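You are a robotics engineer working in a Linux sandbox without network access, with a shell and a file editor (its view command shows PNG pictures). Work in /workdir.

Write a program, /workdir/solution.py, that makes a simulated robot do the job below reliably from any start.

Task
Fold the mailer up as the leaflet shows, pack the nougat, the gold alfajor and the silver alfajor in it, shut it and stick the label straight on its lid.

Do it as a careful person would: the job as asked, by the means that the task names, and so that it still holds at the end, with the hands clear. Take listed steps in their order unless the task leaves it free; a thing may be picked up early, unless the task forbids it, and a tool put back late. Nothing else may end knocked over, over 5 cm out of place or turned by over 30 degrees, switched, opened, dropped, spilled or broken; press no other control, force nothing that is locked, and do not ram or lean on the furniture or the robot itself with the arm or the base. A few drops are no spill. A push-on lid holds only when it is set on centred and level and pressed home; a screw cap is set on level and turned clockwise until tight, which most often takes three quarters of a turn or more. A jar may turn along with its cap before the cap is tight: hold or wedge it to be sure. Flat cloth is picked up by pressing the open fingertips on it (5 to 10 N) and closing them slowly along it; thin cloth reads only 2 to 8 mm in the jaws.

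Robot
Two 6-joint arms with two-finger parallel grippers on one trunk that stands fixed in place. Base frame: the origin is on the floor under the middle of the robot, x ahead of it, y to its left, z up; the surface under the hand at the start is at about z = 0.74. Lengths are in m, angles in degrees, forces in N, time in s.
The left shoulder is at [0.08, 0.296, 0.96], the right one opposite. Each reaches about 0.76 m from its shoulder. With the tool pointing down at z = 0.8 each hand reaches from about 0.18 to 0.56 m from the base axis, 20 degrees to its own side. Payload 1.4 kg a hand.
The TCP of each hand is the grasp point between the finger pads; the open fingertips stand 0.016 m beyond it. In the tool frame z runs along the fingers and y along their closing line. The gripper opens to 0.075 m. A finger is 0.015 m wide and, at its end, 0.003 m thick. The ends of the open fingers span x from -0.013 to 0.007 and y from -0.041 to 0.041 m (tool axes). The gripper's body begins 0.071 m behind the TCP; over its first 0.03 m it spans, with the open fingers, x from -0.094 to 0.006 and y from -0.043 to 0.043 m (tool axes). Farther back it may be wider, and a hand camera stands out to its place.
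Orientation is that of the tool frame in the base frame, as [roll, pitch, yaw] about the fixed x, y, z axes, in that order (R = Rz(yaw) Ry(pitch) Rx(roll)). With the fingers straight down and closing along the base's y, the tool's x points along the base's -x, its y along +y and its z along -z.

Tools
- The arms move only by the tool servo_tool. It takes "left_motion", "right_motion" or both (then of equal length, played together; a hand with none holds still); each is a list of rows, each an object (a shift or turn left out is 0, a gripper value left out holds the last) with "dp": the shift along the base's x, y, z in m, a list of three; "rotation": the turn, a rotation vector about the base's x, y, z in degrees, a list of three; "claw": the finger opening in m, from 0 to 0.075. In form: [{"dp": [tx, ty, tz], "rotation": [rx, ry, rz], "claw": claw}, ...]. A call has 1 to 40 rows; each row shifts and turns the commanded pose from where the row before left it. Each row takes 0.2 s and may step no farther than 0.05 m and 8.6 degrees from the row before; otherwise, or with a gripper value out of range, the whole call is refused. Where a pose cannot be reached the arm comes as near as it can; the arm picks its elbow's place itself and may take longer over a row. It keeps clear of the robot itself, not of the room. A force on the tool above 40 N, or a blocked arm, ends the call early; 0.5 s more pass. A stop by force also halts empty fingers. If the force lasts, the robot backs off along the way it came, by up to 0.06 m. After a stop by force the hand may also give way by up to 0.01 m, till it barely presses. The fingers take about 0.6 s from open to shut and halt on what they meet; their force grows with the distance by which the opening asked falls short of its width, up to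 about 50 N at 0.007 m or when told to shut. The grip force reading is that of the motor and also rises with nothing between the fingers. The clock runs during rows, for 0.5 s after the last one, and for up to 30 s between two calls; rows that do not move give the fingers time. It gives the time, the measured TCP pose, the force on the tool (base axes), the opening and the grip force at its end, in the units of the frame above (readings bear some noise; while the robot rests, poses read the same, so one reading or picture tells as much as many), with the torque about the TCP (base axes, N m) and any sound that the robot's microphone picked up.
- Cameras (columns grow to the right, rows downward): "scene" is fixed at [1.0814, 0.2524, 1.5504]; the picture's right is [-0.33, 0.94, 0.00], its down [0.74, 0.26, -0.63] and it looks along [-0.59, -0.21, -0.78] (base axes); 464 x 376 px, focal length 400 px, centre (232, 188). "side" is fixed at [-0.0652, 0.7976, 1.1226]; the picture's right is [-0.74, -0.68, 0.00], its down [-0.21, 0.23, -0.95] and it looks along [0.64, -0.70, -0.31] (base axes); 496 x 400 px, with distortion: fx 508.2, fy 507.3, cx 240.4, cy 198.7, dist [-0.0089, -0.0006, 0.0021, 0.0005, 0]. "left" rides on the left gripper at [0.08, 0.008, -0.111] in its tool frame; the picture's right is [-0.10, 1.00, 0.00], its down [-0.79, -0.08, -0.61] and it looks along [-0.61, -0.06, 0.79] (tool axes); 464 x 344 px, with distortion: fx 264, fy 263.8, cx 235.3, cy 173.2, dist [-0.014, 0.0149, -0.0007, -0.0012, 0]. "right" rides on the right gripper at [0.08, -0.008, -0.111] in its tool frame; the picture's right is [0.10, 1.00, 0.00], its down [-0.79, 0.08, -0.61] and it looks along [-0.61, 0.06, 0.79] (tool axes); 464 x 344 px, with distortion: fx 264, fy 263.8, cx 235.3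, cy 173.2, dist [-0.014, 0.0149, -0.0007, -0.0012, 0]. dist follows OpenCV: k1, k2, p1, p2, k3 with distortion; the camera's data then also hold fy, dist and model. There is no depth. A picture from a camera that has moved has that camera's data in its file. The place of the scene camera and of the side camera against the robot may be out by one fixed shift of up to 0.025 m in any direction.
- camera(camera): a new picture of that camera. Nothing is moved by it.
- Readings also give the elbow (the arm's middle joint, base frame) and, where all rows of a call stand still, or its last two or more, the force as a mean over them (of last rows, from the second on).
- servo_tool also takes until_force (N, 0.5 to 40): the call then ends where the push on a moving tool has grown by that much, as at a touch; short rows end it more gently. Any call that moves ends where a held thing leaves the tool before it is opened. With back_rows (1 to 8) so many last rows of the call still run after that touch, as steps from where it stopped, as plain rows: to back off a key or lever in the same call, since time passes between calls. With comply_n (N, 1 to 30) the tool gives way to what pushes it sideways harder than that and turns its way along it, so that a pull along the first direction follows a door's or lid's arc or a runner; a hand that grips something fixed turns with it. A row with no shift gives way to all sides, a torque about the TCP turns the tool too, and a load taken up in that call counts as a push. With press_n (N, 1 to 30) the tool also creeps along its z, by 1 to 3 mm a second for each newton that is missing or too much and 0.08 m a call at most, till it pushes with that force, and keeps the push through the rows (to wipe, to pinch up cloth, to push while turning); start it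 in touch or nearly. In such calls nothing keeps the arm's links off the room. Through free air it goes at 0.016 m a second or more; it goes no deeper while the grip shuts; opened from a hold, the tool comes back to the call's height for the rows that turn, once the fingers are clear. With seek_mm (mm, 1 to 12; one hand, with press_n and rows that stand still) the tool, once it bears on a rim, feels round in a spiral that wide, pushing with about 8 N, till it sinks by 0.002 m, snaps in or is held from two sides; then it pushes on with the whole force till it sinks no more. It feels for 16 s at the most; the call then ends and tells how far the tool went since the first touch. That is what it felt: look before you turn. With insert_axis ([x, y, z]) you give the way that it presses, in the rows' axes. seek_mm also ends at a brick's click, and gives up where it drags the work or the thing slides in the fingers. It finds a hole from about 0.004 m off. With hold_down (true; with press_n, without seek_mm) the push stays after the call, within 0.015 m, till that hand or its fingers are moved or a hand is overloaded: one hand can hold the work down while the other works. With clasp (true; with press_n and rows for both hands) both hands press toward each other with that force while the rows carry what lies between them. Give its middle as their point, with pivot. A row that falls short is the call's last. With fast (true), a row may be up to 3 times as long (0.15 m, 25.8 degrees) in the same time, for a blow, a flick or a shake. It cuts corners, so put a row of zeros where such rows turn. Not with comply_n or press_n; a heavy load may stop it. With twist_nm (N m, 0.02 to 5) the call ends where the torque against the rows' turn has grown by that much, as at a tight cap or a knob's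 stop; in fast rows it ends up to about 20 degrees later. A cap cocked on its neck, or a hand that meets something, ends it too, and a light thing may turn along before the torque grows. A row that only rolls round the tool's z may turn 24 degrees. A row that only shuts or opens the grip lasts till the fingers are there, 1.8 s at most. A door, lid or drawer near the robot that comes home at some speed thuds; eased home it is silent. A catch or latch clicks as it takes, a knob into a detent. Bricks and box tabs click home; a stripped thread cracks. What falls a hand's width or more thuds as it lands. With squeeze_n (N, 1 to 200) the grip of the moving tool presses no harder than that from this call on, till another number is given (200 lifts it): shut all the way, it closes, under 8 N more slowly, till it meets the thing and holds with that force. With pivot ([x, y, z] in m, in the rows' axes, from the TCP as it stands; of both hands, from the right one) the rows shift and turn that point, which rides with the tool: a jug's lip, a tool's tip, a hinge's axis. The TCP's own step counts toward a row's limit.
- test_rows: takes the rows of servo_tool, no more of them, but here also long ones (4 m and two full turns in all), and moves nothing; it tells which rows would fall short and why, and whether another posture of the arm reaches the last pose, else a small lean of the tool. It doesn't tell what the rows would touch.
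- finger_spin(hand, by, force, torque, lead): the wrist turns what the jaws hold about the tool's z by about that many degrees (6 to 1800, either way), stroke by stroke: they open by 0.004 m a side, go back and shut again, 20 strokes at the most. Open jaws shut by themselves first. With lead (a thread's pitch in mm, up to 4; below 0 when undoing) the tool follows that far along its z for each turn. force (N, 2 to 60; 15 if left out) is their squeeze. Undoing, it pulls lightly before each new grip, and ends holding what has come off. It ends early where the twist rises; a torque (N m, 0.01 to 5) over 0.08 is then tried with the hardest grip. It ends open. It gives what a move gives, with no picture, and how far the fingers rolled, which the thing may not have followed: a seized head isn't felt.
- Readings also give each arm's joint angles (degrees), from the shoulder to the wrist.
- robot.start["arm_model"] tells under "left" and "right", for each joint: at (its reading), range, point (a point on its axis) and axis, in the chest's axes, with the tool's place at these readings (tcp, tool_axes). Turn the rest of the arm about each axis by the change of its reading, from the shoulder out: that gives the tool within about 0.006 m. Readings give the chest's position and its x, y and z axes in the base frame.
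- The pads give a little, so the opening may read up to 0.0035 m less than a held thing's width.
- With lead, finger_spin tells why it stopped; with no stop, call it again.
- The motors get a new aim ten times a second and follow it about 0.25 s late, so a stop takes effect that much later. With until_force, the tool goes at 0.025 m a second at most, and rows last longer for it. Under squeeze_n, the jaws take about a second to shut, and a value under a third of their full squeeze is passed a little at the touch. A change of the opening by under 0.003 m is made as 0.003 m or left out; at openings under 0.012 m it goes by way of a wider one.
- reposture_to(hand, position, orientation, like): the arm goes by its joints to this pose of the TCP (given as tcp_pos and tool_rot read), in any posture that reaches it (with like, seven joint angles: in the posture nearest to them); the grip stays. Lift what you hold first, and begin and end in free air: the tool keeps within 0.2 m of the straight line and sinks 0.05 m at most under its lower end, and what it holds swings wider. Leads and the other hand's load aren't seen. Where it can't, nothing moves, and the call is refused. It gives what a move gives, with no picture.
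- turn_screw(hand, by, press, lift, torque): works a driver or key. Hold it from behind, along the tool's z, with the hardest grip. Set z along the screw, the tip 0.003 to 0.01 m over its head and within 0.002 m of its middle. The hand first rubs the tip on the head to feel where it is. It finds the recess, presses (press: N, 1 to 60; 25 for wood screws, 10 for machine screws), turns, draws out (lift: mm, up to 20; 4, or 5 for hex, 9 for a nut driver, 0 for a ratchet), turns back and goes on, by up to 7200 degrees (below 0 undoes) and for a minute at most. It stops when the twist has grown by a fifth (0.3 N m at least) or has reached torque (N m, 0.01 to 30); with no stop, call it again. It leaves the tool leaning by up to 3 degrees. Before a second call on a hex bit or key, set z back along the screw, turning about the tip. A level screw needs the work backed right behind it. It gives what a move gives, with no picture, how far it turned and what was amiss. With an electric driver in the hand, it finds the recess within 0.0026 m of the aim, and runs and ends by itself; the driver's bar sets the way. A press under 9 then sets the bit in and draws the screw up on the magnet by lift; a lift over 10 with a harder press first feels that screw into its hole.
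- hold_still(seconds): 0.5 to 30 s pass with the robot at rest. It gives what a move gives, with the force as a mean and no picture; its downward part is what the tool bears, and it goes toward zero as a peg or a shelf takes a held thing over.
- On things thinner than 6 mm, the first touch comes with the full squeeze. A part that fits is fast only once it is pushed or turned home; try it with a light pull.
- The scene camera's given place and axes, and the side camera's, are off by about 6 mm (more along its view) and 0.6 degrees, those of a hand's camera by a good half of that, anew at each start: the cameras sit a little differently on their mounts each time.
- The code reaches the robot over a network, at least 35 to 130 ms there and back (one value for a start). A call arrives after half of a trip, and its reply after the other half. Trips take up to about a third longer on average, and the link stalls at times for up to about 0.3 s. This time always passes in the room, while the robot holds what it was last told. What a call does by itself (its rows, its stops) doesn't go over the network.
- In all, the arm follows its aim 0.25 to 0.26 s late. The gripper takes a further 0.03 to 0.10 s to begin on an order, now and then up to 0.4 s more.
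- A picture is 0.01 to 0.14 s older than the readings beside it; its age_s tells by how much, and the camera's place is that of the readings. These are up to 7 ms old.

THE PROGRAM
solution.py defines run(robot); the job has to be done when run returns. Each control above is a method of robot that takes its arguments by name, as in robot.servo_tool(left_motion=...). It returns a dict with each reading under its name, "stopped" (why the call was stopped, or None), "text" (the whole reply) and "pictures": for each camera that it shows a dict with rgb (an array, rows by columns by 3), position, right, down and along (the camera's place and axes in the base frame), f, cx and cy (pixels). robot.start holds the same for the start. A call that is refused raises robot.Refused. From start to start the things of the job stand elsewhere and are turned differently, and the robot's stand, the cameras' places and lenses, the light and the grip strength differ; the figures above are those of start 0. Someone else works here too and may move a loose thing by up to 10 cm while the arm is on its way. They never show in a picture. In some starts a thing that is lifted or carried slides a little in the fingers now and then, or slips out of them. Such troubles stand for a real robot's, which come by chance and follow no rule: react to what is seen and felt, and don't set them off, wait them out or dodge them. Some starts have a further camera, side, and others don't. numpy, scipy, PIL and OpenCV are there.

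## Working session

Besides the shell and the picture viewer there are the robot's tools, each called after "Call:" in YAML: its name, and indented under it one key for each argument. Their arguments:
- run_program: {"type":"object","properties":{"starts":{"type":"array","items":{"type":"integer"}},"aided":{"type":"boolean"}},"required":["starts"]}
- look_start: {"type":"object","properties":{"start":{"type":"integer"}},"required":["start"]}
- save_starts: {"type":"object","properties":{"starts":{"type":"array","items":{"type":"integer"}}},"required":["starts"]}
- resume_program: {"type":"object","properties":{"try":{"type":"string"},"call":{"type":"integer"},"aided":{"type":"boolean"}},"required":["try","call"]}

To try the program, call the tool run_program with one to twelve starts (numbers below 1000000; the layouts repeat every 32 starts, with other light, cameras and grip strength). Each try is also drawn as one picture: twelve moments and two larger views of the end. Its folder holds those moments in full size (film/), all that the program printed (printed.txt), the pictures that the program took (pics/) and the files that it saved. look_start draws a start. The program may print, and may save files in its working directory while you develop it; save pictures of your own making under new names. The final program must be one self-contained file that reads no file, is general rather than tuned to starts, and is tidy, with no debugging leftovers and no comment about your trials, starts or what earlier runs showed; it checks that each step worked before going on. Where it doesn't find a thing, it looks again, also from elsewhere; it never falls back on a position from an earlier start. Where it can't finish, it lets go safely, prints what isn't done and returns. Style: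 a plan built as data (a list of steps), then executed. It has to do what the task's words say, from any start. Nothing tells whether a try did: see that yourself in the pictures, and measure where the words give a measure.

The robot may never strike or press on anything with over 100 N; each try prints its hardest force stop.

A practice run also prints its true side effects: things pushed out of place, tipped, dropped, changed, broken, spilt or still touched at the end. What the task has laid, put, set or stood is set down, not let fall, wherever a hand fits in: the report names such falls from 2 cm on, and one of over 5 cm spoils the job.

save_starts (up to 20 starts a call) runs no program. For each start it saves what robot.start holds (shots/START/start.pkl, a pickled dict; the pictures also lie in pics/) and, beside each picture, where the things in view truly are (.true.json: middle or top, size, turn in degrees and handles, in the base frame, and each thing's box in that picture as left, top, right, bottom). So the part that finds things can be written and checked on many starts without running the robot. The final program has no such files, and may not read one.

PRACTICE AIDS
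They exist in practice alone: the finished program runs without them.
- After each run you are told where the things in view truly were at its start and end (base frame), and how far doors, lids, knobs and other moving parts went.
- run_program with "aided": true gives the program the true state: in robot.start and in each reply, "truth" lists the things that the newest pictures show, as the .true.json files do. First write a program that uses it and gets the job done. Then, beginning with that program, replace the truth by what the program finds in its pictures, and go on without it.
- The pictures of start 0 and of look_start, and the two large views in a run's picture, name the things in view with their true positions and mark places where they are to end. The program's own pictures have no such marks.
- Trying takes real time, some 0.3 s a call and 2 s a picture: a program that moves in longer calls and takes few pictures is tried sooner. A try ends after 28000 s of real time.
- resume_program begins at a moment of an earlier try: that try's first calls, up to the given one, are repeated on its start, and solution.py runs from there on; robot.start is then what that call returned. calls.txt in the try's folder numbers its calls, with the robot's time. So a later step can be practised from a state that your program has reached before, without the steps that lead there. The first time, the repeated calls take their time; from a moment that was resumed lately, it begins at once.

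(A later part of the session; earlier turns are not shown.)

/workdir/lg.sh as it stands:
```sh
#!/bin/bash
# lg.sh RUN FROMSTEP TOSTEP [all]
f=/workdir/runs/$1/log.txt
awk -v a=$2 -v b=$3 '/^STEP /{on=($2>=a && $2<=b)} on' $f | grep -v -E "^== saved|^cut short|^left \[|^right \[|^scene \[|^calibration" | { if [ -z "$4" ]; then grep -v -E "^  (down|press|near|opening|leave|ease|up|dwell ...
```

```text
UNFINISHED 48 Tuck the step Tuck did not work
solution.py:2571: RuntimeWarning: invalid value encountered in arcsin
  roll = np.minimum(np.degrees(np.arctan(slant * slope) + np.arcsin(np.minimum(rise / np.hypot(1, slant * slope), 1))), 53)
UNFINISHED 48 Tuck the hands cannot get at it
reached 48 sim 1564 real 2841 cpu 389

start 194: the program ran to its end; ended at 1617 s after 789 calls; force stops 0; side effects: none; picture: runs/075_start194/film.png
truly, at the start (base frame, m): mailer middle [0.444, 0.123, 0.741], turned -97.0 degrees; nougat middle [0.713, 0.381, 0.748], turned 111.0 degrees; mailer inside top [0.448, 0.123, 0.743], turned -97.0 degrees; gold alfajor middle [0.454, -0.314, 0.749], turned -180.0 degrees; silver alfajor middle [0.643, -0.093, 0.749], turned -123.0 degrees; label middle [0.478, -0.16, 0.815], turned -104.0 degrees; mailer left front ear middle [0.368, 0.237, 0.741], turned to -0.0 degrees (shut 90.0, open 0.0); mailer left outer wall middle [0.459, 0.242, 0.741], turned to -0.0 degrees (shut 90.0, open 0.0); mailer left wall top middle [0.464, 0.282, 0.741], turned to 0.0 degrees (shut 90.0, open 0.0); mailer front wall middle [0.355, 0.134, 0.741], turned to -0.0 degrees (shut 90.0, open 0.0); mailer left inner wall middle [0.469, 0.321, 0.741], turned to 0.0 degrees (shut 90.0, open 0.0); mailer left back ear middle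 [0.545, 0.216, 0.741], turned to 0.0 degrees (shut 90.0, open 0.0); mailer right inner wall middle [0.42, -0.074, 0.741], turned to 0.0 degrees (shut 90.0, open 0.0); mailer right wall top middle [0.425, -0.035, 0.741], turned to 0.0 degrees (shut 90.0, open 0.0); mailer right front ear middle [0.343, 0.031, 0.741], turned to -0.0 degrees (shut 90.0, open 0.0); mailer back wall middle [0.534, 0.112, 0.741], turned to -0.0 degrees (shut 90.0, open 0.0)
truly, at the end (base frame, m): mailer middle [0.422, 0.013, 0.741], turned -95.0 degrees; nougat middle [0.423, -0.027, 0.751], turned 173.0 degrees; mailer inside top [0.426, 0.013, 0.743], turned -95.0 degrees; gold alfajor middle [0.422, 0.033, 0.752], turned 166.0 degrees; silver alfajor middle [0.424, 0.032, 0.77], turned 166.0 degrees; label middle [0.426, -0.006, 0.814], turned -97.0 degrees; mailer left wall top middle [0.43, 0.093, 0.814], turned to 90.7 degrees (shut 90.0, open 0.0); mailer left front ear middle [0.399, 0.096, 0.777], turned to 89.5 degrees (shut 90.0, open 0.0); mailer right wall top middle [0.415, -0.066, 0.815], turned to 79.7 degrees (shut 90.0, open 0.0); steel spout middle [0.391, -0.625, 0.764], turned -90.0 degrees; mailer left outer wall middle [0.43, 0.097, 0.778], turned to 89.6 degrees (shut 90.0, open 0.0); label feeder middle [0.518, -0.171, 0.777], turned -104.0 degrees; mailer left inner wall middle [0.429, 0.09, 0.779], turned to 88.7 degrees (shut 90.0, open 0.0); mailer left lid wing middle [0.431, 0.085, 0.785], turned to 89.2 degrees (shut 90.0, open 0.0); mailer right front ear middle [0.385, -0.064, 0.777], turned to 89.5 degrees (shut 90.0, open 0.0); mailer right outer wall middle [0.415, -0.07, 0.778], turned to 89.7 degrees (shut 90.0, open 0.0)
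truly, parts that move: mailer left front ear turns from 90 (shut) to 0 (open) degrees: -0 at the start, -4.6 to 140.3 on the way, 89.5 at the end; mailer left outer wall turns from 90 (shut) to 0 (open) degrees: -0 at the start, -0 to 90.3 on the way, 89.6 at the end; mailer left wall top turns from 90 (shut) to 0 (open) degrees: 0 at the start, -0.3 to 98.5 on the way, 90.7 at the end; mailer front wall turns from 90 (shut) to 0 (open) degrees: -0 at the start, -0 to 138.2 on the way, 89.3 at the end; mailer left inner wall turns from 90 (shut) to 0 (open) degrees: 0 at the start, -0.3 to 106.4 on the way, 88.7 at the end; mailer left back ear turns from 90 (shut) to 0 (open) degrees: 0 at the start, 0 to 141.5 on the way, 89.5 at the end; mailer right inner wall turns from 90 (shut) to 0 (open) degrees: 0 at the start, -0.1 to 114.5 on the way, 99.7 at the end; mailer right wall top turns from 90 (shut) to 0 (open) degrees: 0 at the start, -0.5 to 81.4 on the way, 79.7 at the end
reached 53 sim 1616 real 2902 cpu 356

start 201: the program ran to its end; ended at 2937 s after 1198 calls; force stops 0; side effects: sb box right side is still touched; sb box right inner is still touched; picture: runs/075_start201/film.png
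truly, at the start (base frame, m): mailer middle [0.46, 0.159, 0.741], turned -82.0 degrees; nougat middle [0.718, 0.327, 0.748], turned -154.0 degrees; mailer inside top [0.464, 0.16, 0.743], turned -82.0 degrees; gold alfajor middle [0.607, -0.04, 0.749], turned -53.0 degrees; silver alfajor middle [0.385, -0.311, 0.749], turned 65.0 degrees; label middle [0.545, -0.209, 0.815], turned -80.0 degrees; mailer front wall middle [0.371, 0.147, 0.741], turned to -0.0 degrees (shut 90.0, open 0.0); mailer left front ear middle [0.357, 0.25, 0.741], turned to -0.0 degrees (shut 90.0, open 0.0); mailer right front ear middle [0.387, 0.044, 0.741], turned to -0.0 degrees (shut 90.0, open 0.0); mailer right inner wall middle [0.489, -0.038, 0.741], turned to 0.0 degrees (shut 90.0, open 0.0); mailer right wall top middle [0.483, 0.001, 0.741], turned to 0.0 degrees (shut 90.0, open 0.0); mailer right outer wall middle [0.477, 0.041, 0.741], turned to -0.0 degrees (shut 90.0, open 0.0); mailer left outer wall middle [0.443, 0.278, 0.741], turned to -0.0 degrees (shut 90.0, open 0.0); mailer left wall top middle [0.437, 0.318, 0.741], turned to 0.0 degrees (shut 90.0, open 0.0); label feeder middle [0.585, -0.202, 0.777], turned -80.0 degrees; mailer left inner wall middle [0.432, 0.356, 0.741], turned to 0.0 degrees (shut 90.0, open 0.0)
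truly, at the end (base frame, m): mailer middle [0.396, 0.159, 0.742], turned -92.0 degrees; nougat middle [0.718, 0.327, 0.748], turned -154.0 degrees; mailer inside top [0.4, 0.159, 0.744], turned -92.0 degrees; gold alfajor middle [0.607, -0.04, 0.749], turned -53.0 degrees; silver alfajor middle [0.385, -0.311, 0.749], turned 65.0 degrees; label middle [0.545, -0.209, 0.815], turned -80.0 degrees; mailer right inner wall middle [0.393, 0.082, 0.78], turned to 105.9 degrees (shut 90.0, open 0.0); mailer right wall top middle [0.393, 0.078, 0.815], turned to 74.3 degrees (shut 90.0, open 0.0); mailer right outer wall middle [0.393, 0.075, 0.778], turned to 89.9 degrees (shut 90.0, open 0.0); mailer right front ear middle [0.363, 0.08, 0.777], turned to 89.5 degrees (shut 90.0, open 0.0); mailer left wall top middle [0.399, 0.238, 0.816], turned to 91.4 degrees (shut 90.0, open 0.0); mailer left lid wing middle [0.453, 0.255, 0.868], turned to 0.1 degrees (shut 90.0, open 0.0); mailer right back ear middle [0.423, 0.077, 0.777], turned to 89.5 degrees (shut 90.0, open 0.0); mailer left outer wall middle [0.399, 0.242, 0.779], turned to 89.6 degrees (shut 90.0, open 0.0); mailer left back ear middle [0.429, 0.238, 0.778], turned to 89.5 degrees (shut 90.0, open 0.0); mailer left inner wall middle [0.399, 0.235, 0.78], turned to 88.0 degrees (shut 90.0, open 0.0)
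truly, parts that move: mailer front wall turns from 90 (shut) to 0 (open) degrees: -0 at the start, -0 to 138.3 on the way, 90 at the end; mailer left front ear turns from 90 (shut) to 0 (open) degrees: -0 at the start, -4.7 to 140.4 on the way, 89.5 at the end; mailer right front ear turns from 90 (shut) to 0 (open) degrees: -0 at the start, -4.7 to 141.5 on the way, 89.5 at the end; mailer right inner wall turns from 90 (shut) to 0 (open) degrees: 0 at the start, 0 to 122 on the way, 105.9 at the end; mailer right wall top turns from 90 (shut) to 0 (open) degrees: 0 at the start, -0.3 to 85.2 on the way, 74.3 at the end; mailer right outer wall turns from 90 (shut) to 0 (open) degrees: -0 at the start, -0.7 to 90.4 on the way, 89.9 at the end; mailer left outer wall turns from 90 (shut) to 0 (open) degrees: -0 at the start, -0 to 90.3 on the way, 89.6 at the end; mailer left wall top turns from 90 (shut) to 0 (open) degrees: 0 at the start, 0 to 98.1 on the way, 91.4 at the end
UNFINISHED 23 Roll the step Roll did not work
UNFINISHED 23 Roll the step Roll did not work
UNFINISHED 23 Roll the step Roll did not work
reached 23 sim 2934 real 4725 cpu 324

start 193: the program ran to its end; ended at 1444 s after 691 calls; force stops 0; side effects: none; picture: runs/075_start193/film.png
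truly, at the start (base frame, m): mailer middle [0.401, 0.024, 0.741], turned -76.0 degrees; nougat middle [0.609, 0.31, 0.748], turned -94.0 degrees; mailer inside top [0.405, 0.025, 0.743], turned -76.0 degrees; gold alfajor middle [0.584, -0.112, 0.749], turned 159.0 degrees; silver alfajor middle [0.4, -0.254, 0.749], turned -115.0 degrees; label middle [0.516, -0.279, 0.815], turned -92.0 degrees; mailer left front ear middle [0.29, 0.103, 0.741], turned to -0.0 degrees (shut 90.0, open 0.0); mailer left outer wall middle [0.372, 0.14, 0.741], turned to -0.0 degrees (shut 90.0, open 0.0); mailer left wall top middle [0.362, 0.179, 0.741], turned to 0.0 degrees (shut 90.0, open 0.0); mailer right front ear middle [0.34, -0.098, 0.741], turned to -0.0 degrees (shut 90.0, open 0.0); mailer right inner wall middle [0.45, -0.169, 0.741], turned to 0.0 degrees (shut 90.0, open 0.0); mailer right wall top middle [0.44, -0.131, 0.741], turned to 0.0 degrees (shut 90.0, open 0.0); mailer left inner wall middle [0.353, 0.217, 0.741], turned to 0.0 degrees (shut 90.0, open 0.0); mailer right outer wall middle [0.431, -0.092, 0.741], turned to -0.0 degrees (shut 90.0, open 0.0); mailer front wall middle [0.314, 0.002, 0.741], turned to -0.0 degrees (shut 90.0, open 0.0); mailer left back ear middle [0.462, 0.147, 0.741], turned to 0.0 degrees (shut 90.0, open 0.0)
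truly, at the end (base frame, m): mailer middle [0.432, 0.013, 0.741], turned -91.0 degrees; nougat middle [0.433, -0.023, 0.751], turned 176.0 degrees; mailer inside top [0.436, 0.013, 0.743], turned -91.0 degrees; gold alfajor middle [0.437, 0.036, 0.752], turned 142.0 degrees; silver alfajor middle [0.439, 0.035, 0.77], turned -144.0 degrees; label middle [0.433, -0.006, 0.814], turned -94.0 degrees; mailer left wall top middle [0.434, 0.094, 0.815], turned to 89.4 degrees (shut 90.0, open 0.0); mailer left front ear middle [0.403, 0.094, 0.777], turned to 89.5 degrees (shut 90.0, open 0.0); label feeder middle [0.557, -0.281, 0.777], turned -92.0 degrees; mailer left outer wall middle [0.434, 0.097, 0.778], turned to 89.6 degrees (shut 90.0, open 0.0); mailer right wall top middle [0.43, -0.067, 0.815], turned to 82.1 degrees (shut 90.0, open 0.0); mailer left inner wall middle [0.434, 0.09, 0.779], turned to 90.1 degrees (shut 90.0, open 0.0); mailer left lid wing middle [0.436, 0.086, 0.785], turned to 89.2 degrees (shut 90.0, open 0.0); mailer right front ear middle [0.399, -0.066, 0.777], turned to 89.5 degrees (shut 90.0, open 0.0); mailer left back ear middle [0.463, 0.093, 0.776], turned to 89.5 degrees (shut 90.0, open 0.0); mailer right outer wall middle [0.429, -0.07, 0.778], turned to 89.7 degrees (shut 90.0, open 0.0)
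truly, parts that move: mailer left front ear turns from 90 (shut) to 0 (open) degrees: -0 at the start, -4.6 to 140.1 on the way, 89.5 at the end; mailer left outer wall turns from 90 (shut) to 0 (open) degrees: -0 at the start, -0 to 90.2 on the way, 89.6 at the end; mailer left wall top turns from 90 (shut) to 0 (open) degrees: 0 at the start, 0 to 99.1 on the way, 89.4 at the end; mailer right front ear turns from 90 (shut) to 0 (open) degrees: -0 at the start, -4.6 to 141 on the way, 89.5 at the end; mailer right inner wall turns from 90 (shut) to 0 (open) degrees: 0 at the start, -0.1 to 121.3 on the way, 97.3 at the end; mailer right wall top turns from 90 (shut) to 0 (open) degrees: 0 at the start, -0.2 to 86.3 on the way, 82.1 at the end; mailer left inner wall turns from 90 (shut) to 0 (open) degrees: 0 at the start, 0 to 110.6 on the way, 90.1 at the end; mailer right outer wall turns from 90 (shut) to 0 (open) degrees: -0 at the start, -2 to 90.4 on the way, 89.7 at the end
reached 53 sim 1444 real 2601 cpu 313

start 197: the program ran to its end; ended at 1436 s after 708 calls; force stops 0; side effects: none; picture: runs/075_start197/film.png
truly, at the start (base frame, m): mailer middle [0.375, 0.137, 0.741], turned -84.0 degrees; nougat middle [0.694, 0.323, 0.748], turned 86.0 degrees; mailer inside top [0.379, 0.137, 0.743], turned -84.0 degrees; gold alfajor middle [0.313, -0.131, 0.749], turned 95.0 degrees; silver alfajor middle [0.425, -0.28, 0.749], turned -57.0 degrees; label middle [0.455, -0.136, 0.815], turned -109.0 degrees; mailer right inner wall middle [0.394, -0.061, 0.741], turned to 0.0 degrees (shut 90.0, open 0.0); mailer right wall top middle [0.391, -0.022, 0.741], turned to 0.0 degrees (shut 90.0, open 0.0); mailer right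 front ear middle [0.297, 0.025, 0.741], turned to -0.0 degrees (shut 90.0, open 0.0); mailer right outer wall middle [0.387, 0.017, 0.741], turned to -0.0 degrees (shut 90.0, open 0.0); label feeder middle [0.493, -0.149, 0.777], turned -109.0 degrees; mailer front wall middle [0.285, 0.128, 0.741], turned to -0.0 degrees (shut 90.0, open 0.0); mailer left front ear middle [0.276, 0.232, 0.741], turned to -0.0 degrees (shut 90.0, open 0.0); mailer left outer wall middle [0.364, 0.256, 0.741], turned to -0.0 degrees (shut 90.0, open 0.0); mailer right back ear middle [0.474, 0.042, 0.741], turned to 0.0 degrees (shut 90.0, open 0.0); mailer left wall top middle [0.36, 0.296, 0.741], turned to 0.0 degrees (shut 90.0, open 0.0)
truly, at the end (base frame, m): mailer middle [0.438, 0.019, 0.741], turned -90.0 degrees; nougat middle [0.433, -0.022, 0.751], turned -7.0 degrees; mailer inside top [0.442, 0.018, 0.743], turned -90.0 degrees; gold alfajor middle [0.45, 0.037, 0.752], turned 18.0 degrees; silver alfajor middle [0.448, 0.038, 0.77], turned -147.0 degrees; label middle [0.431, 0.003, 0.814], turned -91.0 degrees; soda charger middle [0.4, -0.605, 0.78], turned -90.0 degrees; mailer left wall top middle [0.439, 0.099, 0.814], turned to 90.8 degrees (shut 90.0, open 0.0); mailer left front ear middle [0.408, 0.099, 0.777], turned to 89.5 degrees (shut 90.0, open 0.0); mailer left outer wall middle [0.439, 0.102, 0.778], turned to 89.6 degrees (shut 90.0, open 0.0); mailer left inner wall middle [0.439, 0.095, 0.778], turned to 89.1 degrees (shut 90.0, open 0.0); mailer left lid wing middle [0.441, 0.091, 0.785], turned to 88.6 degrees (shut 90.0, open 0.0); label feeder middle [0.493, -0.149, 0.777], turned -109.0 degrees; mailer left back ear middle [0.468, 0.098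, 0.776], turned to 89.5 degrees (shut 90.0, open 0.0); white filler sleeve middle [0.4, -0.66, 0.779], turned -90.0 degrees; mailer right wall top middle [0.438, -0.062, 0.815], turned to 81.8 degrees (shut 90.0, open 0.0)
truly, parts that move: mailer right inner wall turns from 90 (shut) to 0 (open) degrees: 0 at the start, -0.2 to 121.7 on the way, 97.6 at the end; mailer right wall top turns from 90 (shut) to 0 (open) degrees: 0 at the start, -0.3 to 84.9 on the way, 81.8 at the end; mailer right front ear turns from 90 (shut) to 0 (open) degrees: -0 at the start, -5.1 to 140.7 on the way, 89.5 at the end; mailer right outer wall turns from 90 (shut) to 0 (open) degrees: -0 at the start, -1.4 to 90.4 on the way, 89.7 at the end; mailer front wall turns from 90 (shut) to 0 (open) degrees: -0 at the start, -0 to 138.6 on the way, 89.3 at the end; mailer left front ear turns from 90 (shut) to 0 (open) degrees: -0 at the start, -5.1 to 140.9 on the way, 89.5 at the end; mailer left outer wall turns from 90 (shut) to 0 (open) degrees: -0 at the start, -0 to 89.9 on the way, 89.6 at the end; mailer right back ear turns from 90 (shut) to 0 (open) degrees: 0 at the start, 0 to 141 on the way, 89.5 at the end
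UNFINISHED 37 Pick the step Pick did not work
reached 53 sim 1436 real 2600 cpu 299

start 198: the program ran to its end; ended at 2989 s after 1331 calls; force stops 0; side effects: sb box right side is still touched; sb box right inner is still touched; picture: runs/075_start198/film.png
truly, at the start (base frame, m): mailer middle [0.369, 0.189, 0.741], turned -77.0 degrees; nougat middle [0.741, 0.278, 0.748], turned 73.0 degrees; mailer inside top [0.373, 0.19, 0.743], turned -77.0 degrees; gold alfajor middle [0.33, -0.078, 0.749], turned 54.0 degrees; silver alfajor middle [0.432, -0.351, 0.749], turned -15.0 degrees; label middle [0.428, -0.19, 0.815], turned -73.0 degrees; label feeder middle [0.467, -0.178, 0.777], turned -73.0 degrees; mailer front wall middle [0.281, 0.169, 0.741], turned to -0.0 degrees (shut 90.0, open 0.0); mailer right front ear middle [0.306, 0.068, 0.741], turned to -0.0 degrees (shut 90.0, open 0.0); mailer right inner wall middle [0.414, -0.005, 0.741], turned to 0.0 degrees (shut 90.0, open 0.0); mailer left front ear middle [0.259, 0.271, 0.741], turned to -0.0 degrees (shut 90.0, open 0.0); mailer right wall top middle [0.405, 0.034, 0.741], turned to 0.0 degrees (shut 90.0, open 0.0); mailer right outer wall middle [0.396, 0.072, 0.741], turned to -0.0 degrees (shut 90.0, open 0.0); mailer left outer wall middle [0.342, 0.306, 0.741], turned to -0.0 degrees (shut 90.0, open 0.0); mailer back wall middle [0.457, 0.21, 0.741], turned to -0.0 degrees (shut 90.0, open 0.0); mailer right back ear middle [0.479, 0.108, 0.741], turned to 0.0 degrees (shut 90.0, open 0.0)
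truly, at the end (base frame, m): mailer middle [0.365, 0.208, 0.742], turned -80.0 degrees; nougat middle [0.741, 0.278, 0.748], turned 73.0 degrees; mailer inside top [0.369, 0.208, 0.744], turned -80.0 degrees; gold alfajor middle [0.33, -0.078, 0.749], turned 54.0 degrees; silver alfajor middle [0.432, -0.351, 0.749], turned -15.0 degrees; label middle [0.428, -0.19, 0.815], turned -73.0 degrees; mailer right outer wall middle [0.38, 0.125, 0.778], turned to 89.7 degrees (shut 90.0, open 0.0); mailer right inner wall middle [0.379, 0.132, 0.778], turned to 85.5 degrees (shut 90.0, open 0.0); mailer right wall top middle [0.379, 0.128, 0.814], turned to 94.8 degrees (shut 90.0, open 0.0); mailer right front ear middle [0.35, 0.123, 0.777], turned to 89.5 degrees (shut 90.0, open 0.0); mailer left wall top middle [0.351, 0.286, 0.816], turned to 90.6 degrees (shut 90.0, open 0.0); mailer right back ear middle [0.409, 0.134, 0.777], turned to 89.5 degrees (shut 90.0, open 0.0); mailer left lid wing middle [0.401, 0.314, 0.868], turned to 0.1 degrees (shut 90.0, open 0.0); mailer left outer wall middle [0.351, 0.29, 0.78], turned to 89.6 degrees (shut 90.0, open 0.0); mailer left inner wall middle [0.352, 0.283, 0.78], turned to 88.8 degrees (shut 90.0, open 0.0); mailer left back ear middle [0.381, 0.292, 0.778], turned to 89.5 degrees (shut 90.0, open 0.0)
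truly, parts that move: mailer front wall turns from 90 (shut) to 0 (open) degrees: -0 at the start, -0 to 138.6 on the way, 90 at the end; mailer right front ear turns from 90 (shut) to 0 (open) degrees: -0 at the start, -5.2 to 139 on the way, 89.5 at the end; mailer right inner wall turns from 90 (shut) to 0 (open) degrees: 0 at the start, -0.1 to 121.7 on the way, 85.5 at the end; mailer left front ear turns from 90 (shut) to 0 (open) degrees: -0 at the start, -5.2 to 140.1 on the way, 90 at the end; mailer right wall top turns from 90 (shut) to 0 (open) degrees: 0 at the start, -0.3 to 94.8 on the way, 94.8 at the end; mailer right outer wall turns from 90 (shut) to 0 (open) degrees: -0 at the start, -3 to 90.4 on the way, 89.7 at the end; mailer left outer wall turns from 90 (shut) to 0 (open) degrees: -0 at the start, -0 to 90.3 on the way, 89.6 at the end; mailer back wall turns from 90 (shut) to 0 (open) degrees: -0 at the start, -0.4 to 90 on the way, 90 at the end
UNFINISHED 23 Roll the step Roll did not work
UNFINISHED 23 Roll the step Roll did not work
UNFINISHED 23 Roll the step Roll did not work
reached 23 sim 2986 real 4840 cpu 325

start 205: the program ran to its end; ended at 1225 s after 596 calls; force stops 0; side effects: none; picture: runs/075_start205/film.png
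truly, at the start (base frame, m): mailer middle [0.411, 0.157, 0.741], turned -82.0 degrees; nougat middle [0.734, 0.351, 0.748], turned -145.0 degrees; mailer inside top [0.414, 0.157, 0.743], turned -82.0 degrees; gold alfajor middle [0.411, -0.157, 0.749], turned 151.0 degrees; silver alfajor middle [0.381, -0.282, 0.749], turned -17.0 degrees; label middle [0.508, -0.173, 0.815], turned -72.0 degrees; mailer left front ear middle [0.308, 0.247, 0.741], turned to -0.0 degrees (shut 90.0, open 0.0); mailer front wall middle [0.321, 0.144, 0.741], turned to -0.0 degrees (shut 90.0, open 0.0); mailer left outer wall middle [0.393, 0.276, 0.741], turned to -0.0 degrees (shut 90.0, open 0.0); mailer left wall top middle [0.388, 0.315, 0.741], turned to 0.0 degrees (shut 90.0, open 0.0); mailer right inner wall middle [0.439, -0.04, 0.741], turned to 0.0 degrees (shut 90.0, open 0.0); mailer right front ear middle [0.337, 0.041, 0.741], turned to -0.0 degrees (shut 90.0, open 0.0); mailer right wall top middle [0.433, -0.001, 0.741], turned to 0.0 degrees (shut 90.0, open 0.0); mailer left inner wall middle [0.382, 0.354, 0.741], turned to 0.0 degrees (shut 90.0, open 0.0); mailer left back ear middle [0.484, 0.272, 0.741], turned to 0.0 degrees (shut 90.0, open 0.0); mailer back wall middle [0.5, 0.17, 0.741], turned to -0.0 degrees (shut 90.0, open 0.0)
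truly, at the end (base frame, m): mailer middle [0.34, 0.269, 0.763], turned -67.0 degrees; nougat middle [0.734, 0.351, 0.748], turned -145.0 degrees; mailer inside top [0.344, 0.271, 0.763], turned -67.0 degrees; gold alfajor middle [0.411, -0.157, 0.749], turned 151.0 degrees; silver alfajor middle [0.381, -0.282, 0.749], turned -17.0 degrees; label middle [0.508, -0.173, 0.815], turned -72.0 degrees; mailer right front ear middle [0.352, 0.181, 0.818], turned to 75.6 degrees (shut 90.0, open 0.0); mailer right back ear middle [0.453, 0.215, 0.762], turned to 56.4 degrees (shut 90.0, open 0.0); mailer right outer wall middle [0.386, 0.158, 0.764], turned to 0.0 degrees (shut 90.0, open 0.0); mailer right wall top middle [0.401, 0.122, 0.765], turned to 23.9 degrees (shut 90.0, open 0.0); mailer right inner wall middle [0.421, 0.091, 0.779], turned to -1.4 degrees (shut 90.0, open 0.0); mailer front wall middle [0.297, 0.252, 0.821], turned to 72.4 degrees (shut 90.0, open 0.0); mailer back wall middle [0.419, 0.302, 0.742], turned to 24.1 degrees (shut 90.0, open 0.0); mailer right lid wing middle [0.539, 0.244, 0.742], turned to 0.1 degrees (shut 90.0, open 0.0); mailer left front ear middle [0.287, 0.338, 0.817], turned to 82.4 degrees (shut 90.0, open 0.0); mailer lid middle [0.501, 0.336, 0.742], turned to -0.7 degrees (shut 90.0, open 0.0)
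truly, parts that move: mailer left front ear turns from 90 (shut) to 0 (open) degrees: -0 at the start, -6.3 to 140.2 on the way, 82.4 at the end; mailer front wall turns from 90 (shut) to 0 (open) degrees: -0 at the start, -0 to 139.3 on the way, 72.4 at the end; mailer left outer wall turns from 90 (shut) to 0 (open) degrees: -0 at the start, -0 to 13.7 on the way, 7.4 at the end; mailer left wall top turns from 90 (shut) to 0 (open) degrees: 0 at the start, 0 to 0 on the way, -0 at the end; mailer right inner wall turns from 90 (shut) to 0 (open) degrees: 0 at the start, -1.6 to 1.3 on the way, -1.4 at the end; mailer right front ear turns from 90 (shut) to 0 (open) degrees: -0 at the start, -6.3 to 140.6 on the way, 75.6 at the end; mailer right wall top turns from 90 (shut) to 0 (open) degrees: 0 at the start, -0.4 to 31.3 on the way, 23.9 at the end; mailer left inner wall turns from 90 (shut) to 0 (open) degrees: 0 at the start, 0 to 0 on the way, -0 at the end
UNFINISHED 19 Roll the step Roll did not work
UNFINISHED 19 Roll the hands cannot get at it
UNFINISHED 19 Roll the step Roll did not work
reached 19 sim 1220 real 2424 cpu 372

start 192: the program ran to its end; ended at 1480 s after 708 calls; force stops 1, the hardest at 40 N; side effects: sb box right side is still touched; sb box right inner is still touched; picture: runs/075_start192/film.png
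truly, at the start (base frame, m): mailer middle [0.406, 0.216, 0.741], turned -84.0 degrees; nougat middle [0.714, 0.411, 0.748], turned 0.0 degrees; mailer inside top [0.41, 0.217, 0.743], turned -84.0 degrees; gold alfajor middle [0.444, -0.077, 0.749], turned -172.0 degrees; silver alfajor middle [0.501, -0.228, 0.749], turned -175.0 degrees; label middle [0.529, -0.093, 0.815], turned -94.0 degrees; mailer front wall middle [0.316, 0.207, 0.741], turned to -0.0 degrees (shut 90.0, open 0.0); mailer left front ear middle [0.307, 0.311, 0.741], turned to -0.0 degrees (shut 90.0, open 0.0); mailer right front ear middle [0.327, 0.104, 0.741], turned to -0.0 degrees (shut 90.0, open 0.0); mailer left outer wall middle [0.394, 0.336, 0.741], turned to -0.0 degrees (shut 90.0, open 0.0); mailer right inner wall middle [0.426, 0.018, 0.741], turned to 0.0 degrees (shut 90.0, open 0.0); mailer right outer wall middle [0.418, 0.097, 0.741], turned to -0.0 degrees (shut 90.0, open 0.0); mailer left wall top middle [0.39, 0.375, 0.741], turned to 0.0 degrees (shut 90.0, open 0.0); mailer right wall top middle [0.422, 0.057, 0.741], turned to 0.0 degrees (shut 90.0, open 0.0); mailer back wall middle [0.496, 0.225, 0.741], turned to -0.0 degrees (shut 90.0, open 0.0); mailer left back ear middle [0.484, 0.329, 0.741], turned to 0.0 degrees (shut 90.0, open 0.0)
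truly, at the end (base frame, m): mailer middle [0.368, 0.205, 0.741], turned -83.0 degrees; nougat middle [0.714, 0.411, 0.748], turned 0.0 degrees; mailer inside top [0.372, 0.205, 0.743], turned -83.0 degrees; gold alfajor middle [0.444, -0.077, 0.749], turned -172.0 degrees; silver alfajor middle [0.501, -0.228, 0.749], turned -175.0 degrees; label middle [0.529, -0.093, 0.815], turned -94.0 degrees; mailer right inner wall middle [0.378, 0.129, 0.78], turned to 103.3 degrees (shut 90.0, open 0.0); mailer right outer wall middle [0.378, 0.122, 0.778], turned to 90.3 degrees (shut 90.0, open 0.0); mailer right wall top middle [0.378, 0.126, 0.815], turned to 76.9 degrees (shut 90.0, open 0.0); mailer right front ear middle [0.348, 0.121, 0.777], turned to 89.9 degrees (shut 90.0, open 0.0); mailer left inner wall middle [0.355, 0.306, 0.81], turned to 60.6 degrees (shut 90.0, open 0.0); mailer right back ear middle [0.411, 0.13, 0.779], turned to 90.0 degrees (shut 90.0, open 0.0); mailer left lid wing middle [0.422, 0.311, 0.866], turned to -1.3 degrees (shut 90.0, open 0.0); mailer left back ear middle [0.39, 0.291, 0.779], turned to 83.6 degrees (shut 90.0, open 0.0); mailer left wall top middle [0.35, 0.34, 0.794], turned to 56.4 degrees (shut 90.0, open 0.0); mailer left front ear middle [0.327, 0.282, 0.777], turned to 84.6 degrees (shut 90.0, open 0.0)
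truly, parts that move: mailer front wall turns from 90 (shut) to 0 (open) degrees: -0 at the start, -0 to 138.4 on the way, 89.2 at the end; mailer left front ear turns from 90 (shut) to 0 (open) degrees: -0 at the start, -4.9 to 140.6 on the way, 84.6 at the end; mailer right front ear turns from 90 (shut) to 0 (open) degrees: -0 at the start, -4.9 to 141 on the way, 89.9 at the end; mailer left outer wall turns from 90 (shut) to 0 (open) degrees: -0 at the start, -0 to 90.3 on the way, 35.5 at the end; mailer right inner wall turns from 90 (shut) to 0 (open) degrees: 0 at the start, 0 to 121.9 on the way, 103.3 at the end; mailer right outer wall turns from 90 (shut) to 0 (open) degrees: -0 at the start, -1.2 to 90.4 on the way, 90.3 at the end; mailer left wall top turns from 90 (shut) to 0 (open) degrees: 0 at the start, 0 to 99.4 on the way, 56.4 at the end; mailer right wall top turns from 90 (shut) to 0 (open) degrees: 0 at the start, -0.4 to 89.1 on the way, 76.9 at the end
UNFINISHED 23 Roll the step Roll did not work
UNFINISHED 23 Roll the step Roll did not work
UNFINISHED 23 Roll the step Roll did not work
reached 23 sim 1479 real 2831 cpu 271

start 222: the program ran to its end; ended at 2526 s after 1056 calls; force stops 0; side effects: sb box right side is still touched; sb box right inner is still touched; picture: runs/075_start222/film.png
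truly, at the start (base frame, m): mailer middle [0.463, -0.04, 0.741], turned -62.0 degrees; nougat middle [0.772, 0.15, 0.748], turned 73.0 degrees; mailer inside top [0.467, -0.038, 0.743], turned -62.0 degrees; gold alfajor middle [0.402, -0.321, 0.749], turned -95.0 degrees; silver alfajor middle [0.513, -0.478, 0.749], turned 34.0 degrees; label middle [0.563, -0.32, 0.815], turned -107.0 degrees; mailer left front ear middle [0.336, 0.01, 0.741], turned to -0.0 degrees (shut 90.0, open 0.0); mailer left wall top middle [0.388, 0.101, 0.741], turned to 0.0 degrees (shut 90.0, open 0.0); mailer left inner wall middle [0.37, 0.136, 0.741], turned to 0.0 degrees (shut 90.0, open 0.0); mailer left outer wall middle [0.407, 0.066, 0.741], turned to -0.0 degrees (shut 90.0, open 0.0); mailer front wall middle [0.384, -0.082, 0.741], turned to -0.0 degrees (shut 90.0, open 0.0); mailer left back ear middle [0.493, 0.094, 0.741], turned to 0.0 degrees (shut 90.0, open 0.0); mailer right front ear middle [0.434, -0.174, 0.741], turned to -0.0 degrees (shut 90.0, open 0.0); mailer back wall middle [0.543, 0.003, 0.741], turned to -0.0 degrees (shut 90.0, open 0.0); mailer right outer wall middle [0.52, -0.146, 0.741], turned to -0.0 degrees (shut 90.0, open 0.0); mailer left lid wing middle [0.575, 0.132, 0.741], turned to 0.0 degrees (shut 90.0, open 0.0)
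truly, at the end (base frame, m): mailer middle [0.415, 0.164, 0.741], turned -86.0 degrees; nougat middle [0.772, 0.15, 0.748], turned 73.0 degrees; mailer inside top [0.419, 0.165, 0.743], turned -86.0 degrees; gold alfajor middle [0.402, -0.321, 0.749], turned -95.0 degrees; silver alfajor middle [0.513, -0.478, 0.749], turned 34.0 degrees; label middle [0.563, -0.32, 0.815], turned -107.0 degrees; mailer right front ear middle [0.391, 0.082, 0.777], turned to 89.9 degrees (shut 90.0, open 0.0); mailer right inner wall middle [0.421, 0.088, 0.778], turned to 89.4 degrees (shut 90.0, open 0.0); mailer right outer wall middle [0.422, 0.082, 0.778], turned to 90.3 degrees (shut 90.0, open 0.0); mailer right wall top middle [0.421, 0.085, 0.814], turned to 91.0 degrees (shut 90.0, open 0.0); mailer left wall top middle [0.409, 0.244, 0.815], turned to 89.5 degrees (shut 90.0, open 0.0); mailer left lid wing middle [0.462, 0.267, 0.866], turned to 0.1 degrees (shut 90.0, open 0.0); mailer right back ear middle [0.451, 0.087, 0.777], turned to 89.9 degrees (shut 90.0, open 0.0); mailer left inner wall middle [0.41, 0.241, 0.779], turned to 89.9 degrees (shut 90.0, open 0.0); mailer left outer wall middle [0.409, 0.248, 0.778], turned to 89.6 degrees (shut 90.0, open 0.0); mailer left back ear middle [0.439, 0.247, 0.777], turned to 89.5 degrees (shut 90.0, open 0.0)
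truly, parts that move: mailer left front ear turns from 90 (shut) to 0 (open) degrees: -0 at the start, -2.9 to 139.6 on the way, 89.5 at the end; mailer left wall top turns from 90 (shut) to 0 (open) degrees: 0 at the start, -0.1 to 98 on the way, 89.5 at the end; mailer left inner wall turns from 90 (shut) to 0 (open) degrees: 0 at the start, -0.1 to 103.2 on the way, 89.9 at the end; mailer left outer wall turns from 90 (shut) to 0 (open) degrees: -0 at the start, -0 to 90.3 on the way, 89.6 at the end; mailer front wall turns from 90 (shut) to 0 (open) degrees: -0 at the start, -0 to 136.9 on the way, 90 at the end; mailer left back ear turns from 90 (shut) to 0 (open) degrees: 0 at the start, 0 to 141.6 on the way, 89.5 at the end; mailer right front ear turns from 90 (shut) to 0 (open) degrees: -0 at the start, -2.9 to 140.9 on the way, 89.9 at the end; mailer back wall turns from 90 (shut) to 0 (open) degrees: -0 at the start, -0.3 to 90.5 on the way, 90 at the end
UNFINISHED 23 Roll the step Roll did not work
UNFINISHED 23 Roll the step Roll did not work
UNFINISHED 23 Roll the step Roll did not work
reached 23 sim 2525 real 4130 cpu 299

start 202: the program ran to its end; ended at 1657 s after 789 calls; force stops 1, the hardest at 40 N; side effects: none; picture: runs/075_start202/film.png
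truly, at the start (base frame, m): mailer middle [0.446, 0.039, 0.741], turned -108.0 degrees; nougat middle [0.683, 0.224, 0.748], turned 120.0 degrees; mailer inside top [0.45, 0.038, 0.743], turned -108.0 degrees; gold alfajor middle [0.524, -0.237, 0.749], turned -158.0 degrees; silver alfajor middle [0.323, -0.429, 0.749], turned -131.0 degrees; label middle [0.415, -0.386, 0.815], turned -76.0 degrees; mailer right inner wall middle [0.384, -0.15, 0.741], turned to 0.0 degrees (shut 90.0, open 0.0); mailer right wall top middle [0.396, -0.113, 0.741], turned to 0.0 degrees (shut 90.0, open 0.0); label feeder middle [0.454, -0.377, 0.777], turned -76.0 degrees; mailer right outer wall middle [0.409, -0.075, 0.741], turned to -0.0 degrees (shut 90.0, open 0.0); mailer right front ear middle [0.329, -0.032, 0.741], turned to -0.0 degrees (shut 90.0, open 0.0); mailer right back ear middle [0.498, -0.087, 0.741], turned to 0.0 degrees (shut 90.0, open 0.0); mailer left front ear middle [0.394, 0.166, 0.741], turned to -0.0 degrees (shut 90.0, open 0.0); mailer left inner wall middle [0.508, 0.228, 0.741], turned to 0.0 degrees (shut 90.0, open 0.0); mailer right lid wing middle [0.585, -0.111, 0.741], turned to 0.0 degrees (shut 90.0, open 0.0); mailer left wall top middle [0.496, 0.191, 0.741], turned to 0.0 degrees (shut 90.0, open 0.0)
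truly, at the end (base frame, m): mailer middle [0.422, 0.01, 0.741], turned -92.0 degrees; nougat middle [0.427, -0.029, 0.751], turned 175.0 degrees; mailer inside top [0.426, 0.01, 0.743], turned -92.0 degrees; silver alfajor middle [0.426, 0.029, 0.77], turned -52.0 degrees; label middle [0.424, -0.008, 0.814], turned -94.0 degrees; label feeder middle [0.454, -0.377, 0.777], turned -76.0 degrees; mailer left wall top middle [0.424, 0.091, 0.814], turned to 90.9 degrees (shut 90.0, open 0.0); mailer right wall top middle [0.42, -0.07, 0.815], turned to 81.4 degrees (shut 90.0, open 0.0); mailer left front ear middle [0.394, 0.091, 0.777], turned to 89.5 degrees (shut 90.0, open 0.0); mailer right front ear middle [0.389, -0.069, 0.777], turned to 89.5 degrees (shut 90.0, open 0.0); mailer left outer wall middle [0.424, 0.094, 0.778], turned to 89.6 degrees (shut 90.0, open 0.0); mailer right outer wall middle [0.42, -0.073, 0.778], turned to 89.7 degrees (shut 90.0, open 0.0); mailer left inner wall middle [0.424, 0.087, 0.778], turned to 88.6 degrees (shut 90.0, open 0.0); mailer left lid wing middle [0.426, 0.083, 0.785], turned to 89.2 degrees (shut 90.0, open 0.0); mailer right inner wall middle [0.42, -0.066, 0.78], turned to 98.0 degrees (shut 90.0, open 0.0); mailer right lid wing middle [0.422, -0.062, 0.785], turned to 89.2 degrees (shut 90.0, open 0.0)
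truly, parts that move: mailer right inner wall turns from 90 (shut) to 0 (open) degrees: 0 at the start, 0 to 120.2 on the way, 98 at the end; mailer right wall top turns from 90 (shut) to 0 (open) degrees: 0 at the start, -0.2 to 85.4 on the way, 81.4 at the end; mailer right outer wall turns from 90 (shut) to 0 (open) degrees: -0 at the start, -1.6 to 90.3 on the way, 89.7 at the end; mailer right front ear turns from 90 (shut) to 0 (open) degrees: -0 at the start, -7 to 140.9 on the way, 89.5 at the end; mailer right back ear turns from 90 (shut) to 0 (open) degrees: 0 at the start, -0.3 to 141.4 on the way, 89.5 at the end; mailer left front ear turns from 90 (shut) to 0 (open) degrees: -0 at the start, -7 to 140.2 on the way, 89.5 at the end; mailer left inner wall turns from 90 (shut) to 0 (open) degrees: 0 at the start, -0.1 to 111.1 on the way, 88.6 at the end; mailer right lid wing turns from 90 (shut) to 0 (open) degrees: 0 at the start, -0.7 to 114.4 on the way, 89.2 at the end
reached 53 sim 1656 real 2809 cpu 394
```

```bash
cd /workdir; sort -k3 -n /tmp/mem.txt | tail -1; pkill -f "free -m"; cat /tmp/d1.txt /tmp/d2.txt | sed -E 's/np.float64//g; s/ (Pry|Carry|Hold|Pick|Put|Keep|Roll|Flap|Wings|Enter|Tuck|Peel)[lr]? 0\.[0-8][0-9]//g; s/ Shift\(0.42 0.01 -4\)//g; s/ Drag 0.00\[[^]]*\]//' | grep -v -E "^L (2|23|0|4|6|8|3|11|1|5|7|9) |^  key|^>> (Peel|Roll)"; ./lg.sh 075_start222 21 23 all | head -90
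```

```text
Mem:            3984        2800         459          13         958        1184
L 10 Slide(0.38 0.13 -4) Rolll 1.00!
L 12 Slide(0.39 0.19 0) Shift(0.42 0.05 -1) Flapl 0.90
L 14 Slide(0.39 0.14 0) Rolll 0.96
L 16 Slide(0.38 0.11 -8) Shift(0.39 0.15 -1) Drag 0.06[-0.17  0.  ],0.00[-0.04  0.01]
L 18 Slide(0.39 0.18 0) Shift(0.42 0.02 -4)
L 20 Slide(0.42 0.18 0) Rollr 0.96 Shift(0.43 0.01 -4),0.00[-0.04  0.  ]
L 22 Slide(0.39 0.11 -8) Rollr 0.91 Shift(0.39 0.16 -1)
L 24 Slide(0.39 0.14 0) Rolll 0.96
L 26 Slide(0.37 0.10 -8) Shift(0.39 0.14 -1) Shift(0.42 0.00 -4)
L 28 Slide(0.39 0.20 0) Shift(0.44 0.04 -4) Drag 0.02[-0.17  0.  ] MoveShift(0.41 0.06 -4)
>> Carry right back ear ['left', 1, 32] {'u': (0.093), 'v': (-0.103), 'aim': (66.732)}
L 30 Slide(0.41 0.11 0) Carryl 1.37! Rollr 0.92 Rolll 0.98 Shift(0.42 0.00 -4) Drag 0.54[-0.17  0.  ],0.00[-0.04  0.01],0.00[-0.17  0.  ]
L 13 Slide(0.39 0.18 0)
L 15 Slide(0.39 0.18 0) Drag 0.24[-0.16  0.04]
L 17 Slide(0.38 0.11 -8) Shift(0.39 0.16 -1)
L 19 Slide(0.38 0.16 -4),0.00[-0.04  0.  ] Drag 1.09[0.04 0.16]
L 21 Slide(0.39 0.18 0) Shift(0.43 0.01 -4)
L 25 Slide(0.39 0.16 0)
L 27 Slide(0.39 0.11 -8) Rollr 0.91 Shift(0.39 0.16 -1)
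L 29 Slide(0.38 0.11 -8) Shift(0.39 0.16 -1)
L 31 Slide(0.38 0.18 4) Rolll 0.91
STEP 21 Keep
PLAN Keep  ['right'] worst 0.14 1 u=-0.00695 pitch=34.5 call 363
   [364 test_rows] every row is in reach
   [366 test_rows] every row is in reach
 L err 0.1 0.7 -0.4
  around  r off[-1 0 -1] F[ 0.1 0. -0. ] M[0.418, 0.161] 2
  keep    r off[-3 0 -3] F[-0.3 -0.4 -9.7] M[0.418, 0.161] 2
STEP 22 Shift
shift 2.6 1.2 [ 0.41  0.16 -1.  ]
STEP 23 Roll
PLAN Roll  ['left', 30] worst 0.87 3 low u=0.00464 u=0.025 low pitch=23.6 pitch=47 low roll=60 roll=45.7 call 373
   [374 test_rows] every row is in reach
 L err -3.3 0.5 1.2
  tip under lift push roll l off[-7 -1 -5] F[ 1.6 1.4 -2.3] r off[-3 -1 -3] F[ -0.1 -0.1 -10.3] Li47 Lt98 M[0.419, 0.159] 2
  close shut l off[-10 -4 -13] F[-3.5 0.9 6.7] Li68 Lt95 M[0.416, 0.162, 0.743] 3
  sq 0.0196 6 l off[-10 -3 -13] F[-3.  0.8 6.2] Li68 Lt95 M[0.416, 0.162, 0.743] 3
  close shut l off[ -8 -2 -12] F[-4.  0.5 7.2] Li70 Lt94 M[0.415, 0.164, 0.744] 4
  sq 0.0196 6 l off[ -8 -2 -12] F[-3.6 0.4 6.8] Li70 Lt94 M[0.415, 0.164, 0.744] 4
  close shut l off[-6 -1 -9] F[-2.7 0.2 4.8] Li74 M[0.415, 0.164, 0.743] 3
  sq 0.0168 3 l off[-6 0 -8] F[-1.9 0.2 3.9] Li80 Lt87 M[0.415, 0.164, 0.743] 3
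  close shut l off[-6 0 -8] F[-1.4 -0.1 3.4] Li86 Lt82 M[0.415, 0.165, 0.743] 3
  sq 0.0157 8 l off[-7 0 -8] F[-1.1 -0.1 3.1] Li86 Lt82 M[0.415, 0.165, 0.744] 3
  close shut l off[-7 1 -9] F[-1.7 -0.4 3.6] Li97 Lt74 M[0.414, 0.165, 0.744] 3
  sq 0.0091 24 l off[-7 3 -7] F[ 0.6 -0.8 0.9] Li103 Lt77 M[0.414, 0.165, 0.743] 3
   [401 servo_tool] heard: click, click
  close shut l off[-5 3 -4] F[ 2.1 -1.4 -1.8] Li99 Lt81 M[0.415, 0.165, 0.743] 3
  sq 0.0095 6 l off[-4 3 -4] F[ 2.1 -1.4 -1.8] Li99 Lt81 M[0.415, 0.165, 0.743] 3
  press 4 [-3.7 -0.1 31.5] l off[-19  4 -10] F[ 11.  -0.4 -29.2]  M[0.415, 0.165] 3
  press 4 [-2.6  0.8 31.9] l off[-18  4 -10] F[ 10.7 -0.4 -28.8]  M[0.415, 0.165] 3
  press 4 [-2.8  0.9 30.6] l off[-18  4 -10] F[ 10.5 -0.4 -28.5]  M[0.415, 0.165] 3
  press 4 [-3.5  0.  29.7] l off[-18  4 -10] F[ 10.2 -0.4 -28.2]  M[0.415, 0.165] 3
  press 4 [-2.9  1.  29.6] l off[-17  4 -10] F[ 10.1 -0.3 -28.1]  M[0.415, 0.165] 3
  press 4 [-3.3  0.3 29.7] l off[-17  4 -10] F[ 10.1 -0.3 -28. ]  M[0.415, 0.165] 3
  press 4 [-3.8  0.  29.5] l off[-17  4 -10] F[ 9.9 -0.3 -27.8]  M[0.415, 0.165] 3
  press 4 [-3.1 -0.1 30.2] l off[-17  4 -9] F[ 10.  -0.3 -27.9]  M[0.416, 0.165] 3
  press 3 [-3.5  0.5 29.6] l off[-17  4 -9] F[ 9.8 -0.3 -27.8]  M[0.416, 0.165] 3
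  press 4 [-3.6 -0.1 29.2] l off[-17  4 -9] F[ 9.8 -0.3 -27.7]  M[0.416, 0.165] 3
  close shut l off[-5 2 -4] F[ 1.8 -1.3 -1.6]  M[0.416, 0.165] 2
  sq 0.0095 19 l off[-5 2 -4] F[ 1.8 -1.3 -1.6]  M[0.416, 0.165] 2
  close shut l off[-4 3 -3] F[ 2.7 -1.3 -2.4]  M[0.416, 0.165] 2
  sq 0.0091 22 l off[-4 3 -3] F[ 2.8 -1.3 -2.5]  M[0.416, 0.164] 2
  leave   l off[0 1 0] F[ 0.8 -0.7 -0.7]  M[0.416, 0.164] 2
 L err -1.3 2.1 0.5 Lo -0/90 Lt -0/88 Li -0/92
PLAN Roll  ['left', 30] worst 0.92 3 low u=0.0103 u=0.0253 low pitch=23 pitch=47 low roll=60 roll=48.1 call 429
   [430 test_rows] every row is in reach
 L err -1.1 3.0 0.5
  tip under lift push roll l off[-10  6 -7] F[ 4.5 -0.8 -5.5] r off[-5 1 -3] F[ 0.2 -0.1 -10.5]  M[0.416, 0.161] 3
  close shut l off[ 0 -4 -2] F[ 0. -0.1 0.3]  M[0.416, 0.161] 3
  sq 0.0095 20 l off[ 0 -4 -2] F[ 0.3 -0.1 0.1]  M[0.416, 0.161] 3
  close shut l off[ 0 -4 -1] F[ 0.8 -0.4 -1. ] Li93 Lt87 M[0.416, 0.161] 3
  sq 0.0091 25 l off[ 0 -4 -1] F[ 1. -0.4 -1.1] Li93 Lt87 M[0.416, 0.161] 3
  close shut l off[-1 -4 -1] F[ 2.2 -0.3 -1.8] Li94 Lt87 M[0.416, 0.161] 3
  sq 0.0091 27 l off[-1 -4 -1] F[ 2.2 -0.3 -1.8] Li94 Lt87 M[0.416, 0.161] 3
  close shut l off[ 0 -4 -1] F[ 0.8 -0.3 -0.3] Li94 Lt87 M[0.415, 0.162] 3
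  sq 0.0095 7 l off[ 0 -4 -1] F[ 1.1 -0.1 -0.3] Li94 Lt87 M[0.415, 0.162] 3
  press 4 [-1.8 -1.2 27.6] l off[-17 -3 -11] F[ 9.3  0.4 -26. ]  M[0.415, 0.162] 3
  press 4 [-1.5 -1.6 28.2] l off[-17 -3 -11] F[ 9.3  0.4 -26.1]  M[0.415, 0.162] 3
  press 4 [-3.2 -0.9 28.4] l off[-17 -3 -11] F[ 9.2  0.4 -25.9]  M[0.415, 0.162] 3
  press 4 [-1.6 -2.1 27.3] l off[-17 -3 -11] F[ 8.9  0.4 -25.7]  M[0.415, 0.162] 3
  press 4 [-2.1 -1.4 27.4] l off[-17 -3 -11] F[ 8.9  0.4 -25.6]  M[0.416, 0.162] 3
  press 4 [-2.1 -1.8 27.9] l off[-17 -3 -11] F[ 9.2  0.4 -25.9]  M[0.416, 0.162] 3
  press 4 [-2.3 -1.6 26.4] l off[-16 -3 -11] F[ 9.  0.5 -25.7]  M[0.416, 0.162] 3
  press 5 [-2.7  0.  28.4] l off[-16 -3 -11] F[ 8.9  0.5 -25.6]  M[0.416, 0.162] 3
  press 4 [-2.3  0.  28. ] l off[-16 -3 -11] F[ 8.8  0.5 -25.5]  M[0.416, 0.162] 3
  press 4 [-1.4 -1.  27.1] l off[-16 -3 -10] F[ 8.9  0.5 -25.5]  M[0.416, 0.162] 3
  close shut l off[-1 -4 -3] F[ 0.3 -0.2 0.7]  M[0.416, 0.162] 3
  sq 0.0091 29 l off[-1 -4 -3] F[ 0.4 -0.2 0.7]  M[0.416, 0.162] 3
  close shut l off[-1 -3 -2] F[ 1. -0.4 -0.7]  M[0.416, 0.162] 3
  sq 0.0095 6 l off[-1 -3 -2] F[ 1.7 -0.5 -1. ]  M[0.416, 0.162] 3
  press 6 [-1.2 -2.1 24.9] l off[-14 -2 -9] F[ 9.5  0. -26.6] Li86 Lt94 M[0.416, 0.162] 3
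  press 6 [-2.1 -1.2 26. ] l off[-14 -2 -9] F[ 9.2  0.1 -26.1] Li86 Lt94 M[0.416, 0.162] 3
  press 6 [-2.1 -0.9 25.6] l off[-14 -2 -9] F[ 9.2  0.1 -26.1] Li86 Lt94 M[0.416, 0.162] 3
  press 6 [-1.7 -1.9 25.4] l off[-14 -2 -9] F[ 9.1  0.1 -26. ] Li86 Lt94 M[0.416, 0.162] 3
  press 6 [-1.7 -1.5 25.6] l off[-14 -2 -9] F[ 9.1  0.1 -26. ] Li86 Lt94 M[0.416, 0.162] 3
  press 6 [-1.4 -0.7 25.9] l off[-14 -2 -9] F[ 9.1  0. -25.9] Li86 Lt94 M[0.416, 0.162] 3
  press 6 [-2.5 -1.1 25.7] l off[-14 -2 -9] F[ 9.2  0. -26. ] Li86 Lt94 M[0.416, 0.162] 3
  press 6 [-0.9 -1.4 26.7] l off[-14 -2 -9] F[ 8.9  0.1 -25.7] Li86 Lt94 M[0.416, 0.162] 3
  press 5 [-0.9 -1.2 25. ] l off[-14 -2 -10] F[ 8.4  0.1 -25. ] Li86 Lt94 M[0.416, 0.162] 3
  press 6 [-1.3 -0.9 26.4] l off[-14 -2 -10] F[ 8.4  0.1 -25. ] Li86 Lt94 M[0.416, 0.162] 3
  close shut l off[-1 -3 -2] F[ 0.6 -0.2 0.2] Li87 Lt93 M[0.416, 0.163] 3
  sq 0.0091 26 l off[-1 -3 -2] F[ 0.8 -0.2 -0.1] Li87 Lt93 M[0.416, 0.163] 3
  close shut l off[-2 -3 -3] F[ 0.4 -0.4 0.2]  M[0.416, 0.163] 3
  sq 0.0091 22 l off[-2 -3 -3] F[ 0.7 -0.4 -0.1]  M[0.416, 0.163] 3
  leave   l off[-1 0 1] F[ 3.5 -0.7 -3.2]  M[0.416, 0.163] 3
 L err -1.6 2.9 -0.0 Lo -0/90 Lt -0/91 Li -0/89
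PLAN Roll  ['left', 30] worst 0.86 3 low u=0.00926 u=0.0252 low pitch=20.6 pitch=47 low roll=60 roll=48.5 call 496
   [497 test_rows] every row is in reach
 L err -1.7 2.9 -0.2
  tip under lift push roll l off[-10  5 -6] F[ 5.3 -0.6 -6.3] r off[-4 1 -3] F[ 0.1  0. -10.2]  M[0.417, 0.161] 3
  close shut l off[-1 -4 -1] F[ 1.6 -0.2 -1.2]  M[0.417, 0.161] 3
```

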